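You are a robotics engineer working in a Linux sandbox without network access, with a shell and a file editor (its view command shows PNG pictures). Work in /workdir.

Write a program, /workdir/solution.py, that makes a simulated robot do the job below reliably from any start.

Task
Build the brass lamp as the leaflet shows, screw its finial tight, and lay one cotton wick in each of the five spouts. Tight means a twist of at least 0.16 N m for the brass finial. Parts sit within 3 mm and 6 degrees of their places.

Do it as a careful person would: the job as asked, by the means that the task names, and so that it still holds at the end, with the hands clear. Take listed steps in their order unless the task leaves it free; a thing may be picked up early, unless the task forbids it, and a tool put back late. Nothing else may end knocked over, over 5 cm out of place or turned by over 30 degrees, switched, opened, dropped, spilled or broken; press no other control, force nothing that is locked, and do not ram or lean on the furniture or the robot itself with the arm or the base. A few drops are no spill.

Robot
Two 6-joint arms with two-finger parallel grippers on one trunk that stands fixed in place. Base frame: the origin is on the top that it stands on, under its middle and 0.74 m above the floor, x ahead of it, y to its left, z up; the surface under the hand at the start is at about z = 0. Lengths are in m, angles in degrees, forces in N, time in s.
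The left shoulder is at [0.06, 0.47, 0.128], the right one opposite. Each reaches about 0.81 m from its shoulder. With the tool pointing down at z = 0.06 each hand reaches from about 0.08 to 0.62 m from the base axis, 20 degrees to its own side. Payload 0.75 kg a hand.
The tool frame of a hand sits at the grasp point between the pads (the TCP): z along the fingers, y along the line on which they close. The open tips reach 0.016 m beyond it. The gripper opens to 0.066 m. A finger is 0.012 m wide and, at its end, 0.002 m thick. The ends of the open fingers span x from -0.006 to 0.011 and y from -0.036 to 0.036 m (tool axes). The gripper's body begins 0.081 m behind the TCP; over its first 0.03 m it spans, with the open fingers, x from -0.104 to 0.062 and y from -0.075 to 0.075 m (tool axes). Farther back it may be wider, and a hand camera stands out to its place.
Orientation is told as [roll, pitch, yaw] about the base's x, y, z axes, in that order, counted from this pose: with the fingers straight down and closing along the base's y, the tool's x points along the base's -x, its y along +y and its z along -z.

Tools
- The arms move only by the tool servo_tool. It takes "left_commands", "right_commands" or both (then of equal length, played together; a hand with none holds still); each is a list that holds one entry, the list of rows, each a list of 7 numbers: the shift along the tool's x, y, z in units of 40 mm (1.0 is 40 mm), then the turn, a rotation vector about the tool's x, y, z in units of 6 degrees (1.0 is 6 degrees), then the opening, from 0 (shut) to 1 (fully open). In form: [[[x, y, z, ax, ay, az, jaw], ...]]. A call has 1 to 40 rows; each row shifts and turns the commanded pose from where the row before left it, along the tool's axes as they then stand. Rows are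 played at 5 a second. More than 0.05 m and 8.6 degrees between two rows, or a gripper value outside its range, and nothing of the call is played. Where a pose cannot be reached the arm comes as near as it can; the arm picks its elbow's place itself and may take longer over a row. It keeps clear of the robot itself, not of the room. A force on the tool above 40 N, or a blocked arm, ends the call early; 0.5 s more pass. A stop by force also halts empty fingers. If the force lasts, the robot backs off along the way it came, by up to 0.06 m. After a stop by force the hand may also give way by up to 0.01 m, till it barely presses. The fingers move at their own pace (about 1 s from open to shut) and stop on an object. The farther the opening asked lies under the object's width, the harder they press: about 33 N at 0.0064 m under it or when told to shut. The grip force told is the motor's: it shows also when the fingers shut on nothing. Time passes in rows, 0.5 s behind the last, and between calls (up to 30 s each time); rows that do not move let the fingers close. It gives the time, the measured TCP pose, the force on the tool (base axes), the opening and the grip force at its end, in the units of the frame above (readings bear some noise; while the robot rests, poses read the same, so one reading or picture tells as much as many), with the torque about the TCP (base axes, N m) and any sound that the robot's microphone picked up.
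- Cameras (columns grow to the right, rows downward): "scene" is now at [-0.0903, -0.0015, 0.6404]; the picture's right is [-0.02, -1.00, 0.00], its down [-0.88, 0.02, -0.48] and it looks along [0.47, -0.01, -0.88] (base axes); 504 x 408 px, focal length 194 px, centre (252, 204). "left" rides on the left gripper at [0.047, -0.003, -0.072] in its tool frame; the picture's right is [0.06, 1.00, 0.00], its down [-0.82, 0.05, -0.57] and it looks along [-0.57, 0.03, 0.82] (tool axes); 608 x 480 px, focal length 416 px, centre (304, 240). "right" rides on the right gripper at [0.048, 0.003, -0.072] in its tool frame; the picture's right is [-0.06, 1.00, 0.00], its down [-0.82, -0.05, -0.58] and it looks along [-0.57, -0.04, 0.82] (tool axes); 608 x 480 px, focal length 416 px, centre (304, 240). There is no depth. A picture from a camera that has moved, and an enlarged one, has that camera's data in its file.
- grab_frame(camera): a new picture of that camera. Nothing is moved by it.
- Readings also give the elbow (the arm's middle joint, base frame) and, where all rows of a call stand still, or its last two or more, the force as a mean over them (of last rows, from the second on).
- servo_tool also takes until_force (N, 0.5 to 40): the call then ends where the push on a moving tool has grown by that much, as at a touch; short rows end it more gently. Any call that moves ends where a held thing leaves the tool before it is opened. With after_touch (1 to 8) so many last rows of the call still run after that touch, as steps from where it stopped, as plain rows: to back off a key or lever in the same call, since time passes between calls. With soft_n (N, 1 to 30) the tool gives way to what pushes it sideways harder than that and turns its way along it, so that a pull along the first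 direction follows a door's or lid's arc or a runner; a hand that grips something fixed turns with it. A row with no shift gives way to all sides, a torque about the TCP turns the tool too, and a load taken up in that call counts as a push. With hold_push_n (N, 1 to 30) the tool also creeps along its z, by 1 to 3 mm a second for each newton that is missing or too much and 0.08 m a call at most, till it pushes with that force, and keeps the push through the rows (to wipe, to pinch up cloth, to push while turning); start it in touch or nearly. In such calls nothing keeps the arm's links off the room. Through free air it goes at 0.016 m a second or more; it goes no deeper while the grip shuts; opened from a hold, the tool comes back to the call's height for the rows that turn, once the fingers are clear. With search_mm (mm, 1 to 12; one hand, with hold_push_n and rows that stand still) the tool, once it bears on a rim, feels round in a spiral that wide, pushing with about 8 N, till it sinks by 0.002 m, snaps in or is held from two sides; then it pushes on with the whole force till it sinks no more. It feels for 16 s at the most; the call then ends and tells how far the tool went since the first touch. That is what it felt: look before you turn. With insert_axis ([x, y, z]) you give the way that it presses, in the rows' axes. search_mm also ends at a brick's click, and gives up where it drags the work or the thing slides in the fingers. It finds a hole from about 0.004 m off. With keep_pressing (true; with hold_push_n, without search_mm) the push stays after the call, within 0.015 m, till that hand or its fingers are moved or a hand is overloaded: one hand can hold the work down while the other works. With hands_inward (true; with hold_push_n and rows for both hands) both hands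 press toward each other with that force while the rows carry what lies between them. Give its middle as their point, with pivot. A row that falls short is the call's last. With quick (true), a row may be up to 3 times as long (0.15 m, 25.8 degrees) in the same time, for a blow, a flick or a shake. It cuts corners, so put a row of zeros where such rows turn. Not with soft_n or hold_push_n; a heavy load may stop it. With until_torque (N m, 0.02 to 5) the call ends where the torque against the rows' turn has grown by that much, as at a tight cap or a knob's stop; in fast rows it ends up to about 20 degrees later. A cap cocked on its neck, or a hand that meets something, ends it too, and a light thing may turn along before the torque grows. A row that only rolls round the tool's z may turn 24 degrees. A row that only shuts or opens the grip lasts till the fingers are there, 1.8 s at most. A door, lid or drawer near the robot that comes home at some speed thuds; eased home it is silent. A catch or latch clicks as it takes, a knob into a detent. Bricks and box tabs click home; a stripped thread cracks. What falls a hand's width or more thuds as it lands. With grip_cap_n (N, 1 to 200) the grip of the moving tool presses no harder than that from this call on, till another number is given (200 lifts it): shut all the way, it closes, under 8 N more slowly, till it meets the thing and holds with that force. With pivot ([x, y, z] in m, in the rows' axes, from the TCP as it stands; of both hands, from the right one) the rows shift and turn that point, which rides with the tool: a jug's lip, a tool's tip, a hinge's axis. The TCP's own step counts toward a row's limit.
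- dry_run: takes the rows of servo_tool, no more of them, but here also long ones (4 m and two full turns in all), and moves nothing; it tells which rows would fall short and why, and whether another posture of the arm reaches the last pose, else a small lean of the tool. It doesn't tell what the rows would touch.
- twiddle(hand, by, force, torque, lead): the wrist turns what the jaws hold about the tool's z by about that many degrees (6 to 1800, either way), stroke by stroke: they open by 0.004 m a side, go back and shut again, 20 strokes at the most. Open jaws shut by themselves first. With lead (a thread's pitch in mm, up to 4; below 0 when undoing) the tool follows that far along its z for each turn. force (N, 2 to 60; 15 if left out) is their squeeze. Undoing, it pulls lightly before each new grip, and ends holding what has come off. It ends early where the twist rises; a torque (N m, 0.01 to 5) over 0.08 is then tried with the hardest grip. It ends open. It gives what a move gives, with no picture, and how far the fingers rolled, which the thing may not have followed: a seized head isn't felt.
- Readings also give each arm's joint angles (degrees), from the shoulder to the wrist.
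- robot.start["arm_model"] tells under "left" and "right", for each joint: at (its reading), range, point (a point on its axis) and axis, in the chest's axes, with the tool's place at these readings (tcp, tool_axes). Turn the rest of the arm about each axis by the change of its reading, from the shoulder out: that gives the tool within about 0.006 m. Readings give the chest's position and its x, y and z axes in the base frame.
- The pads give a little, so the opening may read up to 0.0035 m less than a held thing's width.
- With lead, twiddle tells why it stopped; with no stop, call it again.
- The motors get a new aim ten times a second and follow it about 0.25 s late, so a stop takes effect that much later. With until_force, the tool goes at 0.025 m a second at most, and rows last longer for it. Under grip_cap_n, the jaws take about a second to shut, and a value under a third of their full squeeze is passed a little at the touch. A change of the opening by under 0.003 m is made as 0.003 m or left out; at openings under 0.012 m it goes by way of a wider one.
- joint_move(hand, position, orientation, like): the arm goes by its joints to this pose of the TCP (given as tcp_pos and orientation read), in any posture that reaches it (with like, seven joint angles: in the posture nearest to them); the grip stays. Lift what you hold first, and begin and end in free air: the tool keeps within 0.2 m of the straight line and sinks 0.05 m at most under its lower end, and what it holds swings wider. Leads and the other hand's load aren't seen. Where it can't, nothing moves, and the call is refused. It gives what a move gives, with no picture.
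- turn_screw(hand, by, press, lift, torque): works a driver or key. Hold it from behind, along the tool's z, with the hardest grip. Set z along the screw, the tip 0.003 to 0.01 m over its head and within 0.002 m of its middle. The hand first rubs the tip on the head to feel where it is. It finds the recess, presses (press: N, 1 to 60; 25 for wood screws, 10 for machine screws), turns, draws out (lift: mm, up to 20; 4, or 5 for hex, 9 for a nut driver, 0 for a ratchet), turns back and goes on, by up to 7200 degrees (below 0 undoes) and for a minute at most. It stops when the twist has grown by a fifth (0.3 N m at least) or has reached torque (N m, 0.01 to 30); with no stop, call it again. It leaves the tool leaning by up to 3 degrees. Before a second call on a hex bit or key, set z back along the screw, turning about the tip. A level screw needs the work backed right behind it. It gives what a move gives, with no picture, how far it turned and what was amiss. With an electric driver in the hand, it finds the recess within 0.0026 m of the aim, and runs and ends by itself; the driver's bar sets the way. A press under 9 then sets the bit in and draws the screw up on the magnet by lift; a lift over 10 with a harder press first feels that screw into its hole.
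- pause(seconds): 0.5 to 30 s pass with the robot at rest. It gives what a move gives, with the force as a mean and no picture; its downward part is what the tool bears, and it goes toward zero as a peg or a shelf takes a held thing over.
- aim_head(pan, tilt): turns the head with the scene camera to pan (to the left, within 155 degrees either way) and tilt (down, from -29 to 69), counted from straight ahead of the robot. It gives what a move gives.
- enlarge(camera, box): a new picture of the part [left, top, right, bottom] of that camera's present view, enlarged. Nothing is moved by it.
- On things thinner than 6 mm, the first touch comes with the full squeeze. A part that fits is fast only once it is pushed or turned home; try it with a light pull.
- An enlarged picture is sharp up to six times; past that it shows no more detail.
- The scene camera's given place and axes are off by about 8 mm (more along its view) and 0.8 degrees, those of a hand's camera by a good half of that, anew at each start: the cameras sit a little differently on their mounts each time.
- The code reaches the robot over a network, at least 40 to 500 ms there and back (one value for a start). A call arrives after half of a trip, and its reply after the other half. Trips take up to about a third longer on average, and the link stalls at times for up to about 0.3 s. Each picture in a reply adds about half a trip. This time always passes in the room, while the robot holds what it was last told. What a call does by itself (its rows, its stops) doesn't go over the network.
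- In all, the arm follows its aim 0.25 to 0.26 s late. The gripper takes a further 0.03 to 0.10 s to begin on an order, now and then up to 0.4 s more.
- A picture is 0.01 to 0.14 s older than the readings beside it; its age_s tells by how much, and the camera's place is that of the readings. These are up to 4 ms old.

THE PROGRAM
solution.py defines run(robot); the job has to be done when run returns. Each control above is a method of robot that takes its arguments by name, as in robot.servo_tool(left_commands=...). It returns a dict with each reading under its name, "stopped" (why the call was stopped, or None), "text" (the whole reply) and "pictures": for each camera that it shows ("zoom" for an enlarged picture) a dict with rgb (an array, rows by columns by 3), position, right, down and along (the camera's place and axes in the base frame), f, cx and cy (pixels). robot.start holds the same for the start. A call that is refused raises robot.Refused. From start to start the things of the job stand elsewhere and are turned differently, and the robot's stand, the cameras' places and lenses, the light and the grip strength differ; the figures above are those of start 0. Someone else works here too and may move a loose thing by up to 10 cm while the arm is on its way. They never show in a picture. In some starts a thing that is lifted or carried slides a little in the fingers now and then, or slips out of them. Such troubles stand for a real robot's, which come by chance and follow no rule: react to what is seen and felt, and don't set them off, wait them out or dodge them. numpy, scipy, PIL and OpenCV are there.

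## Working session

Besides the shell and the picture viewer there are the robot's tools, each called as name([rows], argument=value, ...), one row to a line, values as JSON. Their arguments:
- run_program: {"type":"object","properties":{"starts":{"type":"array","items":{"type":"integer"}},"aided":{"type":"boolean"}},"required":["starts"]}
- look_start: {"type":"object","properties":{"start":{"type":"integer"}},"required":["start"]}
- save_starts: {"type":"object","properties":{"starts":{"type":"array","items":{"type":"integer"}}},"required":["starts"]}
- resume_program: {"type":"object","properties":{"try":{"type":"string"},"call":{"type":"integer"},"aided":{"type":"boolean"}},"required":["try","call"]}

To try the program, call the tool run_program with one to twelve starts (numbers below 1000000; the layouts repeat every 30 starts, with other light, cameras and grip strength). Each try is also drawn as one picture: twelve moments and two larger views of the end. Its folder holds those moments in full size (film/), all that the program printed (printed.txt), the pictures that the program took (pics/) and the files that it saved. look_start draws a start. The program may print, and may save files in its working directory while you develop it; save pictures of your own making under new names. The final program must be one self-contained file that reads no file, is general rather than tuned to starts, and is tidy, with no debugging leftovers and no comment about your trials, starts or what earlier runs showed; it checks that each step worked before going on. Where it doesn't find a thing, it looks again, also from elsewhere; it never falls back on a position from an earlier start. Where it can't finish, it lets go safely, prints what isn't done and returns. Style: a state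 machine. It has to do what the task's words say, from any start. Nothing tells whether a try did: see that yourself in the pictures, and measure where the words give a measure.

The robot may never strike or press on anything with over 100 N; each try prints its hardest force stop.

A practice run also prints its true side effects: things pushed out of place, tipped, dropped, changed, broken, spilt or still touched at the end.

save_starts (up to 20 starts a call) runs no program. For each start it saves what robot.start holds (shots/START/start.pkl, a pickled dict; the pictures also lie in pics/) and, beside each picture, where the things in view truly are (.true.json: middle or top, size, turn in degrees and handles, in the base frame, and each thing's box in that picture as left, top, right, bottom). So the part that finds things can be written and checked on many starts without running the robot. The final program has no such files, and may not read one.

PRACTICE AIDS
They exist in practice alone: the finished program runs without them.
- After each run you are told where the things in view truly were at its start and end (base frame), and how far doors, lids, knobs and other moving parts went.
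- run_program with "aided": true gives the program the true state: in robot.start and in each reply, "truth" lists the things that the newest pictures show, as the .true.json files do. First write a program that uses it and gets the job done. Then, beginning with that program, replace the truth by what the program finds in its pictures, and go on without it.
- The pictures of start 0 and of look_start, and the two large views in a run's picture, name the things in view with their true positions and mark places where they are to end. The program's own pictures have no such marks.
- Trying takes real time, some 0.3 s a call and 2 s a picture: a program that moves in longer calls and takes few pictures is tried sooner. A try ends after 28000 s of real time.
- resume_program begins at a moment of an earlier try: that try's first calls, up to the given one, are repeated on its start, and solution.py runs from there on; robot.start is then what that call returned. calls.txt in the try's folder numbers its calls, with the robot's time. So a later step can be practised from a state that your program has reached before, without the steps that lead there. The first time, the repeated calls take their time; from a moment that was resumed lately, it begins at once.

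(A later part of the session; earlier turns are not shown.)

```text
[383   776] in hand 0.72 0.72 47 [0.13 0.07 1.11] [ 0.09  0.21 -0.12] 21.70
[383   776] STATE thread
Setback: the left arm finds no free way
[384   781] STATE recover
[385   796] STATE put_back
[388   802] STATE survey
[392   807] foot again 0.72 63 [ 0.01 -0.06 -0.09]
[392   807]    foot [332.91  28.49  28.  ] 0.00 0.00
[392   807]    finial [206.59  17.17  23.54] 90.51 0.79
[392   807]    wick [223.11 -77.05  23.2 ] 90.00 0.00
[392   807]    wick [ 222.69 -112.15   23.2 ] 90.00 0.00
[392   807]    wick [ 222.7  -147.23   23.2 ] 90.00 0.00
[392   807]    wick [ 222.68 -182.31   23.2 ] 90.00 0.00
[392   807]    wick [ 222.57 -217.37   23.2 ] 90.00 0.00
[392   807] STATE calibrate_arms
[392   807] STATE choose
[392   807] STATE search
[398   818] STATE choose
[398   818] plan top sleeve thread left 2.65 tilt 60.00 goal [0. 0. 1.] [-67.  23. 106. -30.  72. -46.] [-76.  14.  92.  62.  65. -94.]
[398   818] STATE pick
[400   825] close look 0.67 [-0.43 -0.11 -1.21] [-0.05 -0.36  0.98]
[402   830] at grasp [-0.19  0.45  0.75]
[403   831] closed 22.00 23.00 28.40
[405   833] in hand 0.86 0.86 46 [0.17 0.79 0.65] [ 0.01 -0.01 -0.02] 22.00
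[405   833] STATE thread
[407   851] in hand 0.82 0.82 46 [ 0.01 -0.01 -0.02] [ 0.03  0.07 -0.05] 22.00
[409   853]   sight left sup 0.85 n 45 rod 0.50 0.263 miss -6.29 (model -5.80) lean -0.2 (-0.2) dz -0.0 [-0.21 -0.98]
[411   858]   sight right sup 0.04 n 73 rod 3.40 0.178 miss 7.65 (model 7.75) lean -13.7 (0.5) dz 2.8 [0.99 0.15]
[413   860]   sight right sup 0.04 n 71 rod 2.70 0.184 miss 5.48 (model 7.69) lean -2.8 (0.5) dz -0.5 [0.99 0.13]
[415   862]   sight right sup 0.05 n 62 rod 3.10 0.162 miss 5.77 (model 7.72) lean -15.4 (0.5) dz 1.4 [0.99 0.14]
[416   862]   sight right sup 0.07 n 71 rod 2.60 0.193 miss 5.56 (model 7.72) lean 1.2 (0.5) dz -1.7 [0.99 0.14]
Setback: the top sleeve and the rod aren't seen well enough
[416   862] STATE recover
[417   865] STATE put_back
Setback: the left arm finds no free way
[419   876] STATE end

start 7: the program ran to its end; ended at 2126 s after 1249 calls; force stops 0; side effects: none; picture: runs/015_start7/film.png
truly, at the start (base frame, m): brass lamp foot middle [0.377, 0.078, 0.12], turned 90.0 degrees; brass bell piece middle [0.411, 0.333, 0.028], turned -175.0 degrees; brass large collar middle [0.262, 0.218, 0.018], turned 90.0 degrees; brass vase piece middle [0.437, 0.25, 0.035], turned 69.0 degrees; brass small collar middle [0.301, 0.317, 0.018], turned 102.0 degrees; brass stem bead middle [0.352, 0.303, 0.022], turned 90.0 degrees; brass flared piece middle [0.368, 0.204, 0.025], turned -73.0 degrees; brass top sleeve middle [0.179, 0.192, 0.009], turned 99.0 degrees; brass oil dish middle [0.405, -0.106, 0.025], turned -80.0 degrees; cotton wick middle [0.267, -0.062, 0.023], turned 0.0 degrees; cotton wick middle [0.267, -0.097, 0.023], turned 0.0 degrees; cotton wick middle [0.267,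 -0.132, 0.023], turned 0.0 degrees; cotton wick middle [0.267, -0.167, 0.023], turned 0.0 degrees; brass finial middle [0.252, 0.006, 0.024], turned 93.0 degrees; red work board middle [0.352, 0.078, 0.01], turned -90.0 degrees; brass lamp leaflet middle [0.62, 0.14, 0.133], turned -91.0 degrees
truly, at the end (base frame, m): brass lamp foot middle [0.359, 0.092, 0.12], turned 17.0 degrees; brass bell piece middle [0.359, 0.092, 0.06], turned 62.0 degrees; brass large collar middle [0.359, 0.092, 0.081], turned -7.0 degrees; brass vase piece middle [0.359, 0.092, 0.109], turned -45.0 degrees; brass small collar middle [0.359, 0.092, 0.137], turned -22.0 degrees; brass stem bead middle [0.359, 0.091, 0.153], turned -1.0 degrees; brass top sleeve middle [0.359, 0.091, 0.209], turned -1.0 degrees; brass oil dish middle [0.36, 0.087, 0.2], turned -77.0 degrees; cotton wick middle [0.396, 0.087, 0.207], turned 0.0 degrees; cotton wick middle [0.367, 0.053, 0.207], turned -76.0 degrees; cotton wick middle [0.373, 0.126, 0.207], turned -114.0 degrees; cotton wick middle [0.323, 0.07, 0.207], turned -147.0 degrees; cotton wick middle [0.328, 0.117, 0.207], turned -42.0 degrees; brass finial middle [0.359, 0.092, 0.249], turned 82.0 degrees; orange t-shirt middle [0.63, -0.351, 0.036], its own corners (two of the hem, then the upper outer ends) [[0.709, -0.346, 0.005], [0.637, -0.355, 0.005], [0.581, -0.253, 0.005], [0.685, -0.428, 0.005]], the middle of its top edge [0.546, -0.328, 0.009], 20% lying open; laundry tub middle [0.633, -0.342, 0.035], turned -90.0 degrees
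2], 17.0, 0, 0.229)]
[1235  2102]    turned 3253 [ 0.91  0.2  -2.98] [5.8, -8.7, 8.9] [0.17, 0.23, -0.1] w 22.9 [([0.359, 0.092, 0.249], 82.0, 0, 0.28)] [([0.359, 0.092, 0.12], 17.0, 0, 0.229)]
[1237  2105] STATE screw
[1238  2105]   finial seen 0.46 96 [ 0.11 -0.02 -0.19] z 219.0 [-5.33  2.38  0.  ]
[1240  2109]    closed [ 0.54  0.88 -4.18] [6.3, -6.6, -0.2] [0.15, 0.23, 0.01] w 23.4 [([0.359, 0.092, 0.249], 82.0, 0, 0.28)] [([0.359, 0.092, 0.12], 17.0, 0, 0.229)]
[1241  2110]    TEXT servo_tool ['stopped in row 3 (left hand): the torque grew by the amount asked; the commanded pose is now the measured one']
[1241  2110]    stopped [ 0.65  1.   -4.47] [6.4, -8.5, 10.6] [0.15, 0.13, -0.1] w 23.4 [([0.359, 0.092, 0.249], 82.0, 0, 0.28)] [([0.359, 0.092, 0.12], 17.0, 0, 0.229)]
[1241  2110] stopped in row 3 (left hand): the torque grew by the amount asked; the commanded pose is now the measured one | time: 2110.5
left_tcp_pos: [0.3613, 0.0963, 0.2393]
left_orientation: [0.2, -0.5, 72.5]
left_contact_force: [6.4, -8.5, 10.6]
left_moment: [0.15, 0.13, -0.1]
left_width: 0.0234
left_grip_force: 32.5
left_joint angles: [51.2, 27.2, 0.0, 49.0, -0.3, 104.2, 123.7]
left_elbow: [0.1789, 0.322, 0.368]
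right_tcp_pos: [0.3716, -0.4155, 0.2948]
right_orientation: [0.1, -20.2, 9.8]
right_contact_force: [1.3, -0.2, -0.4]
right_moment: [-0.03, -0.01, 0.01]
right_width: 0.066
right_grip_force: 0.1
right_joint angles: [9.9, -20.3, 0.0, 100.3, 0.0, 79.8, 0.0]
right_elbow: [0.0131, -0.478, 0.4301]
left joints allow a turn about the tool's z of: [300.0, -50.0]
chest position: [0.0001, -0.0, 0.1279]
chest axes: [[1.0, 0.0, 0.0001], [0.0, 1.0, 0.0], [-0.0001, 0.0, 1.0]]
head pan, tilt: [19.9, 56.8]
stopped in row 3 (left hand): the torque grew by the amount asked; the commanded pose is now the measured one
[1242  2112]    paused [ 0.66  0.99 -4.47] [6.7, -7.6, 9.0] [0.17, 0.21, -0.06] w 22.9 [([0.359, 0.092, 0.249], 82.0, 0, 0.28)] [([0.359, 0.092, 0.12], 17.0, 0, 0.229)]
[1242  2112]    turned 3276 [ 0.66  0.99 -4.47] [6.7, -7.6, 9.0] [0.17, 0.21, -0.06] w 22.9 [([0.359, 0.092, 0.249], 82.0, 0, 0.28)] [([0.359, 0.092, 0.12], 17.0, 0, 0.229)]
[1247  2123] dish from the head [0.16 0.16 0.16 0.16 0.14 0.2  0.14 0.13 0.1  0.14 0.17 0.14] [ 0.77 -0.09  0.2 ] [-0.12  0.22 -5.98]
[1247  2123] STATE choose
[1247  2123] STATE inspect
[1249  2125] dish from the head [0.14 0.11 0.14 0.15 0.15 0.14 0.18 0.13 0.12 0.12 0.13 0.17] [ 0.75 -0.22  0.16] [-0.1   0.19 -0.07]
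[1249  2125] STATE end

start 1: the program ran to its end; ended at 1496 s after 765 calls; force stops 0; side effects: none; picture: runs/015_start1/film.png
truly, at the start (base frame, m): brass lamp foot middle [0.277, 0.078, 0.12], turned 90.0 degrees; brass bell piece middle [0.337, 0.351, 0.028], turned -149.0 degrees; brass large collar middle [0.104, 0.136, 0.014], turned -22.0 degrees; brass vase piece middle [0.315, 0.184, 0.035], turned 23.0 degrees; brass small collar middle [0.132, 0.298, 0.018], turned 164.0 degrees; brass stem bead middle [0.198, 0.318, 0.022], turned 23.0 degrees; brass flared piece middle [0.096, 0.049, 0.013], turned 139.0 degrees; brass top sleeve middle [0.155, 0.046, 0.021], turned 10.0 degrees; brass oil dish middle [0.305, -0.107, 0.025], turned -80.0 degrees; cotton wick middle [0.167, -0.027, 0.023], turned 0.0 degrees; cotton wick middle [0.167, -0.062, 0.023], turned 0.0 degrees; cotton wick middle [0.167, -0.097, 0.023], turned 0.0 degrees; cotton wick middle [0.167, -0.132, 0.023], turned 0.0 degrees; cotton wick middle [0.167, -0.167, 0.023], turned 0.0 degrees; brass finial middle [0.26, 0.229, 0.024], turned 106.0 degrees; brass lamp leaflet middle [0.516, 0.029, 0.133], turned -90.0 degrees
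truly, at the end (base frame, m): brass lamp foot middle [0.322, 0.098, 0.12], turned 54.0 degrees; brass large collar middle [0.323, 0.098, 0.081], turned 13.0 degrees; brass vase piece middle [0.322, 0.097, 0.109], turned -45.0 degrees; brass small collar middle [0.321, 0.098, 0.137], turned 71.0 degrees; brass top sleeve middle [0.322, 0.097, 0.209], turned -2.0 degrees; brass oil dish middle [0.325, 0.095, 0.2], turned -51.0 degrees; cotton wick middle [0.167, -0.026, 0.023], turned 0.0 degrees; cotton wick middle [0.167, -0.061, 0.023], turned 0.0 degrees; cotton wick middle [0.167, -0.096, 0.023], turned 0.0 degrees; cotton wick middle [0.167, -0.131, 0.023], turned 0.0 degrees; cotton wick middle [0.167, -0.166, 0.023], turned 0.0 degrees; brass finial middle [0.322, 0.098, 0.249], turned 71.0 degrees; red work board middle [0.252, 0.079, 0.01], turned -90.0 degrees; orange t-shirt middle [0.53, -0.351, 0.036], its own corners (two of the hem, then the upper outer ends) [[0.609, -0.347, 0.005], [0.537, -0.355, 0.005], [0.481, -0.253, 0.005], [0.585, -0.428, 0.005]], the middle of its top edge [0.446, -0.328, 0.009], 20% lying open; laundry tub middle [0.533, -0.342, 0.035], turned -90.0 degrees; brass lamp leaflet middle [0.516, 0.029, 0.133], turned -90.0 degrees
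crew
[749  1459]   finial seen 0.49 97 [-0.16  0.07 -0.39] z 218.9 [-0.27 -2.52  0.  ]
[751  1463]    closed [ 0.77 -0.25 -4.58] [8.8, -10.3, 3.5] [0.26, 0.23, 0.04] w 23.4 [([0.322, 0.098, 0.249], 71.0, 0, 0.28)] [([0.322, 0.098, 0.12], 54.0, 0, 0.229)]
[752  1465]    TEXT servo_tool ['stopped in row 3 (left hand): the torque grew by the amount asked; the commanded pose is now the measured one']
[752  1465]    stopped [ 0.67  1.76 -4.66] [1.0, -2.0, 4.3] [-0.06, -0.04, -0.1] w 23.2 [([0.322, 0.097, 0.249], 71.0, 0, 0.28)] [([0.322, 0.097, 0.12], 54.0, 0, 0.229)]
[752  1465] stopped in row 3 (left hand): the torque grew by the amount asked; the commanded pose is now the measured one | time: 1464.7
left_tcp_pos: [0.3196, 0.0986, 0.2435]
left_orientation: [0.5, 3.0, 66.3]
left_contact_force: [1.0, -2.0, 4.3]
left_moment: [-0.06, -0.04, -0.1]
left_width: 0.0232
left_grip_force: 32.7
left_joint angles: [53.8, 18.9, 0.0, 61.5, 2.9, 98.5, 120.5]
left_elbow: [0.151, 0.3461, 0.393]
right_tcp_pos: [0.3692, -0.4166, 0.292]
right_orientation: [0.3, -19.4, 9.4]
right_contact_force: [-0.4, 0.6, 0.3]
right_moment: [0.06, 0.01, 0.02]
right_width: 0.0656
right_grip_force: 0.1
right_joint angles: [9.7, -20.3, 0.0, 100.6, 0.2, 80.3, 0.2]
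right_elbow: [0.0131, -0.4781, 0.43]
left joints allow a turn about the tool's z of: [290.0, -50.0]
chest position: [-0.0, 0.0, 0.1281]
chest axes: [[1.0, 0.0, 0.0], [0.0, 1.0, 0.0], [0.0, 0.0, 1.0]]
head pan, tilt: [13.0, 61.0]
stopped in row 3 (left hand): the torque grew by the amount asked; the commanded pose is now the measured one
[753  1466]    paused [ 0.69  1.85 -4.65] [2.2, -3.6, 4.2] [0.15, 0.12, -0.07] w 22.8 [([0.322, 0.098, 0.249], 71.0, 0, 0.28)] [([0.322, 0.098, 0.12], 54.0, 0, 0.229)]
[753  1466]    turned 3291 [ 0.69  1.85 -4.65] [2.2, -3.6, 4.2] [0.15, 0.12, -0.07] w 22.8 [([0.322, 0.098, 0.249], 71.0, 0, 0.28)] [([0.322, 0.098, 0.12], 54.0, 0, 0.229)]
[758  1477] dish from the head [0.61 0.61 0.35 0.3  0.24 0.25 0.25 0.24 0.25 0.33 0.33 0.61] [ 0.18  3.01 -0.34] [ -0.94  -0.32 -36.07]
[758  1477] STATE choose
[758  1477] plan wick lay_wick left 2.63 tilt 85.00 goal [ -1.3   19.96 204.7 ] [-78.  34.  76.   2.  68. -82.] [-53.  15.  71.  -0.  97.  32.]
[758  1477] STATE pick
[760  1486] close look [ -0.11 -37.4    0.  ] 0.41
[760  1486] close look [-0.62 -2.24  0.  ] 0.45
[764  1494] at grasp [ 0.09 -1.21  5.63]
[765  1496] closed 0.00 6.40 25.80
Setback: the wick isn't in the fingers as it should be
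[765  1496] STATE end

start 18: the program ran to its end; ended at 3140 s after 2420 calls; force stops 0; side effects: nv wick is still touched; picture: runs/015_start18/film.png
truly, at the start (base frame, m): brass lamp foot middle [0.327, -0.072, 0.12], turned 90.0 degrees; brass bell piece middle [0.411, 0.203, 0.028], turned -87.0 degrees; brass large collar middle [0.212, 0.068, 0.018], turned 90.0 degrees; brass vase piece middle [0.407, 0.071, 0.035], turned -82.0 degrees; brass small collar middle [0.245, 0.152, 0.018], turned -122.0 degrees; brass stem bead middle [0.186, 0.177, 0.022], turned -60.0 degrees; brass flared piece middle [0.13, -0.047, 0.016], turned 110.0 degrees; brass top sleeve middle [0.207, -0.072, 0.021], turned 90.0 degrees; brass oil dish middle [0.355, -0.256, 0.025], turned -80.0 degrees; brass finial middle [0.151, -0.161, 0.018], turned 88.0 degrees; door lever middle [0.722, 0.662, 0.281], turned to -0.0 degrees (shut 0.0, open 40.0); red work board middle [0.302, -0.072, 0.01], turned -90.0 degrees
truly, at the end (base frame, m): brass lamp foot middle [0.314, -0.089, 0.12], turned 63.0 degrees; brass bell piece middle [0.314, -0.089, 0.06], turned 175.0 degrees; brass large collar middle [0.314, -0.09, 0.081], turned 123.0 degrees; brass vase piece middle [0.314, -0.088, 0.109], turned 169.0 degrees; brass small collar middle [0.314, -0.089, 0.137], turned 149.0 degrees; brass stem bead middle [0.314, -0.089, 0.153], turned -141.0 degrees; brass top sleeve middle [0.314, -0.09, 0.209], turned 39.0 degrees; brass oil dish middle [0.313, -0.093, 0.2], turned -96.0 degrees; cotton wick middle [0.331, -0.05, 0.212], turned 62.0 degrees; cotton wick middle [0.346, -0.111, 0.23], turned -4.0 degrees; cotton wick middle [0.217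, -0.249, 0.023], turned 0.0 degrees; brass finial middle [0.314, -0.089, 0.249], turned 53.0 degrees; red work board middle [0.302, -0.074, 0.01], turned -90.0 degrees; brass lamp leaflet middle [0.573, -0.021, 0.133], turned -90.0 degrees; door lever middle [0.722, 0.662, 0.281], turned to -0.0 degrees (shut 0.0, open 40.0); light switch rocker middle [0.684, 0.22, 0.553], turned to 7.0 degrees (shut -7.0, open 7.0)
truly, parts that move: door lever turns from 0 (shut) to 40 (open) degrees: -0 at the start, -0 to -0 on the way, -0 at the end; light switch rocker turns from -7 (shut) to 7 (open) degrees: 7 at the start, 7 to 7 on the way, 7 at the end
.02]
[2374  3022] closed 6.00 6.40 32.70
[2376  3024] in hand 0.48 0.53 83 [-1.54 -1.09  3.05] [-0.   -0.12  0.38] 6.00
[2376  3024] STATE lay_wick
[2378  3038] in hand 0.27 0.23 74 [-1.3   0.07 -1.08] [ 0.   -5.41 -0.95] 6.00
[2379  3038] dish 0.14 30 [-1.02  4.46 -0.05] [ 0.09  0.01 -1.82]
Setback: the dish isn't seen well enough
[2379  3038] STATE recover
[2381  3041] STATE put_back
[2385  3057] STATE survey
[2389  3060] foot again 0.73 62 [-0.19  0.29 -0.11]
[2389  3060]    foot [296.13 -83.4   28.  ] 0.00 0.00
[2389  3060]    wick [ 198.94 -244.13   23.2 ] 90.00 0.00
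[2389  3060]    wick [ 199.41 -210.76   23.2 ] 90.00 0.00
[2389  3060]    wick [ 198.31 -314.17   23.2 ] 90.00 0.00
[2389  3060]    wick [ 198.46 -279.16   23.2 ] 90.00 0.00
[2389  3060] STATE calibrate_arms
[2389  3060] STATE choose
[2389  3060] plan wick lay_wick right 3.58 tilt 110.00 goal [ 70.99  -5.57 213.73] [ 49.   9. 121.  15.  63.  42.] [ 49.  31.  47.   7. 107.  57.]
[2389  3060] STATE pick
[2391  3069] close look [-0.43  1.29  0.  ] 0.26
[2393  3074] at grasp [-0.44  0.32 -0.48]
[2394  3075] closed 6.00 6.40 32.80
[2396  3076] in hand 0.49 0.48 82 [ 0.39 -0.36  0.19] [-0.24 -2.89  0.66] 6.00
[2396  3076] STATE lay_wick
[2398  3087] in hand 0.49 0.38 84 [ 0.24 -0.08  0.31] [-0.16 -4.68  0.41] 6.00
[2399  3087] dish 0.11 44 [-1.65  3.89 -0.73] [-0.01  0.04 -2.95]
Setback: the dish isn't seen well enough
[2399  3087] STATE recover
[2401  3090] STATE put_back
[2405  3105] STATE survey
[2409  3109] foot again 0.73 62 [-0.02 -0.02 -0.11]
[2409  3109]    foot [296.11 -83.41  28.  ] 0.00 0.00
[2409  3109]    wick [ 198.91 -244.1    23.2 ] 90.00 0.00
[2409  3109]    wick [ 197.87 -209.56   23.2 ] 90.00 0.00
[2409  3109]    wick [ 198.34 -314.19   23.2 ] 90.00 0.00
[2409  3109]    wick [ 198.44 -279.16   23.2 ] 90.00 0.00
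[2409  3109] STATE calibrate_arms
[2409  3109] STATE choose
[2409  3109] plan wick lay_wick right 4.17 tilt 100.00 goal [ 70.99  -5.57 213.73] [  55.    4.  126.    8.   56. -129.] [  48.   11.   79.   11.   73. -132.]
[2409  3109] STATE pick
[2411  3120] close look [-0.3  0.2  0. ] 0.24
[2414  3125] at grasp [ 0.87 -0.46 -0.4 ]
[2415  3126] closed 6.00 6.40 33.20
[2417  3128] in hand 0.27 0.29 82 [-0.69  1.15  1.32] [0.23 0.59 1.37] 6.00
[2417  3128] STATE lay_wick
[2419  3139] in hand 0.50 0.52 82 [-0.82  0.88  1.57] [0.06 1.43 0.33] 6.00
[2420  3139] dish 0.19 77 [ 0.94  4.56 -0.74] [-0.18 -0.43 -2.99]
Setback: the dish isn't seen well enough
[2420  3139] STATE end
```

```bash
cd /workdir; wc -l src/*.py dev/*.py; ls runs | tail -20; for f in /tmp/mk_*.txt; do echo "$f: $(grep -E 'RESULT|mock t|Error' $f | tr '\n' ' ' | cut -c1-250)  setbacks: $(grep -c Setback $f)"; done
```

```text
   151 src/a_base.py
   225 src/b_picture.py
   310 src/c_arm.py
   238 src/d_shapes.py
   176 src/e_world.py
   163 src/f_find.py
   302 src/g_plan.py
   129 src/h_rig.py
   581 src/i_job.py
    16 dev/build.py
     7 dev/e1.py
    22 dev/ex1.py
    44 dev/ex2.py
    25 dev/ex3.py
    20 dev/ex4.py
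    17 dev/ex5.py
    22 dev/ex6.py
    19 dev/ex7.py
    23 dev/ex8.py
    53 dev/ex_base.py
    45 dev/fing.py
    45 dev/fitk.py
    10 dev/fr.py
    24 dev/fr2.py
    11 dev/fr3.py
    75 dev/hooks.py
    38 dev/kin.py
    10 dev/load.py
   114 dev/mock.py
    15 dev/mont.py
    73 dev/pnp.py
    27 dev/prof.py
    43 dev/rec.py
    15 dev/rect.py
    12 dev/t1.py
     8 dev/t10.py
    14 dev/t11.py
    18 dev/t12.py
    12 dev/t13.py
    28 dev/t14.py
    24 dev/t15.py
    13 dev/t16.py
    12 dev/t17.py
    23 dev/t2.py
    13 dev/t3.py
     9 dev/t4.py
    19 dev/t5.py
    26 dev/t6.py
    21 dev/t7.py
    26 dev/t8.py
    26 dev/t9.py
  3392 total
006_start0
007_start0
007_start11
007_start13
008_start11
009_start0
010_start0
010_start4
011_start0
012_start0
013_start4
014_start4
015_start0
015_start1
015_start11
015_start13
015_start18
015_start2
015_start4
015_start7
/tmp/mk_*.txt:   setbacks: grep: /tmp/mk_*.txt: No such file or directory
grep: /tmp/mk_*.txt: No such file or directory
```

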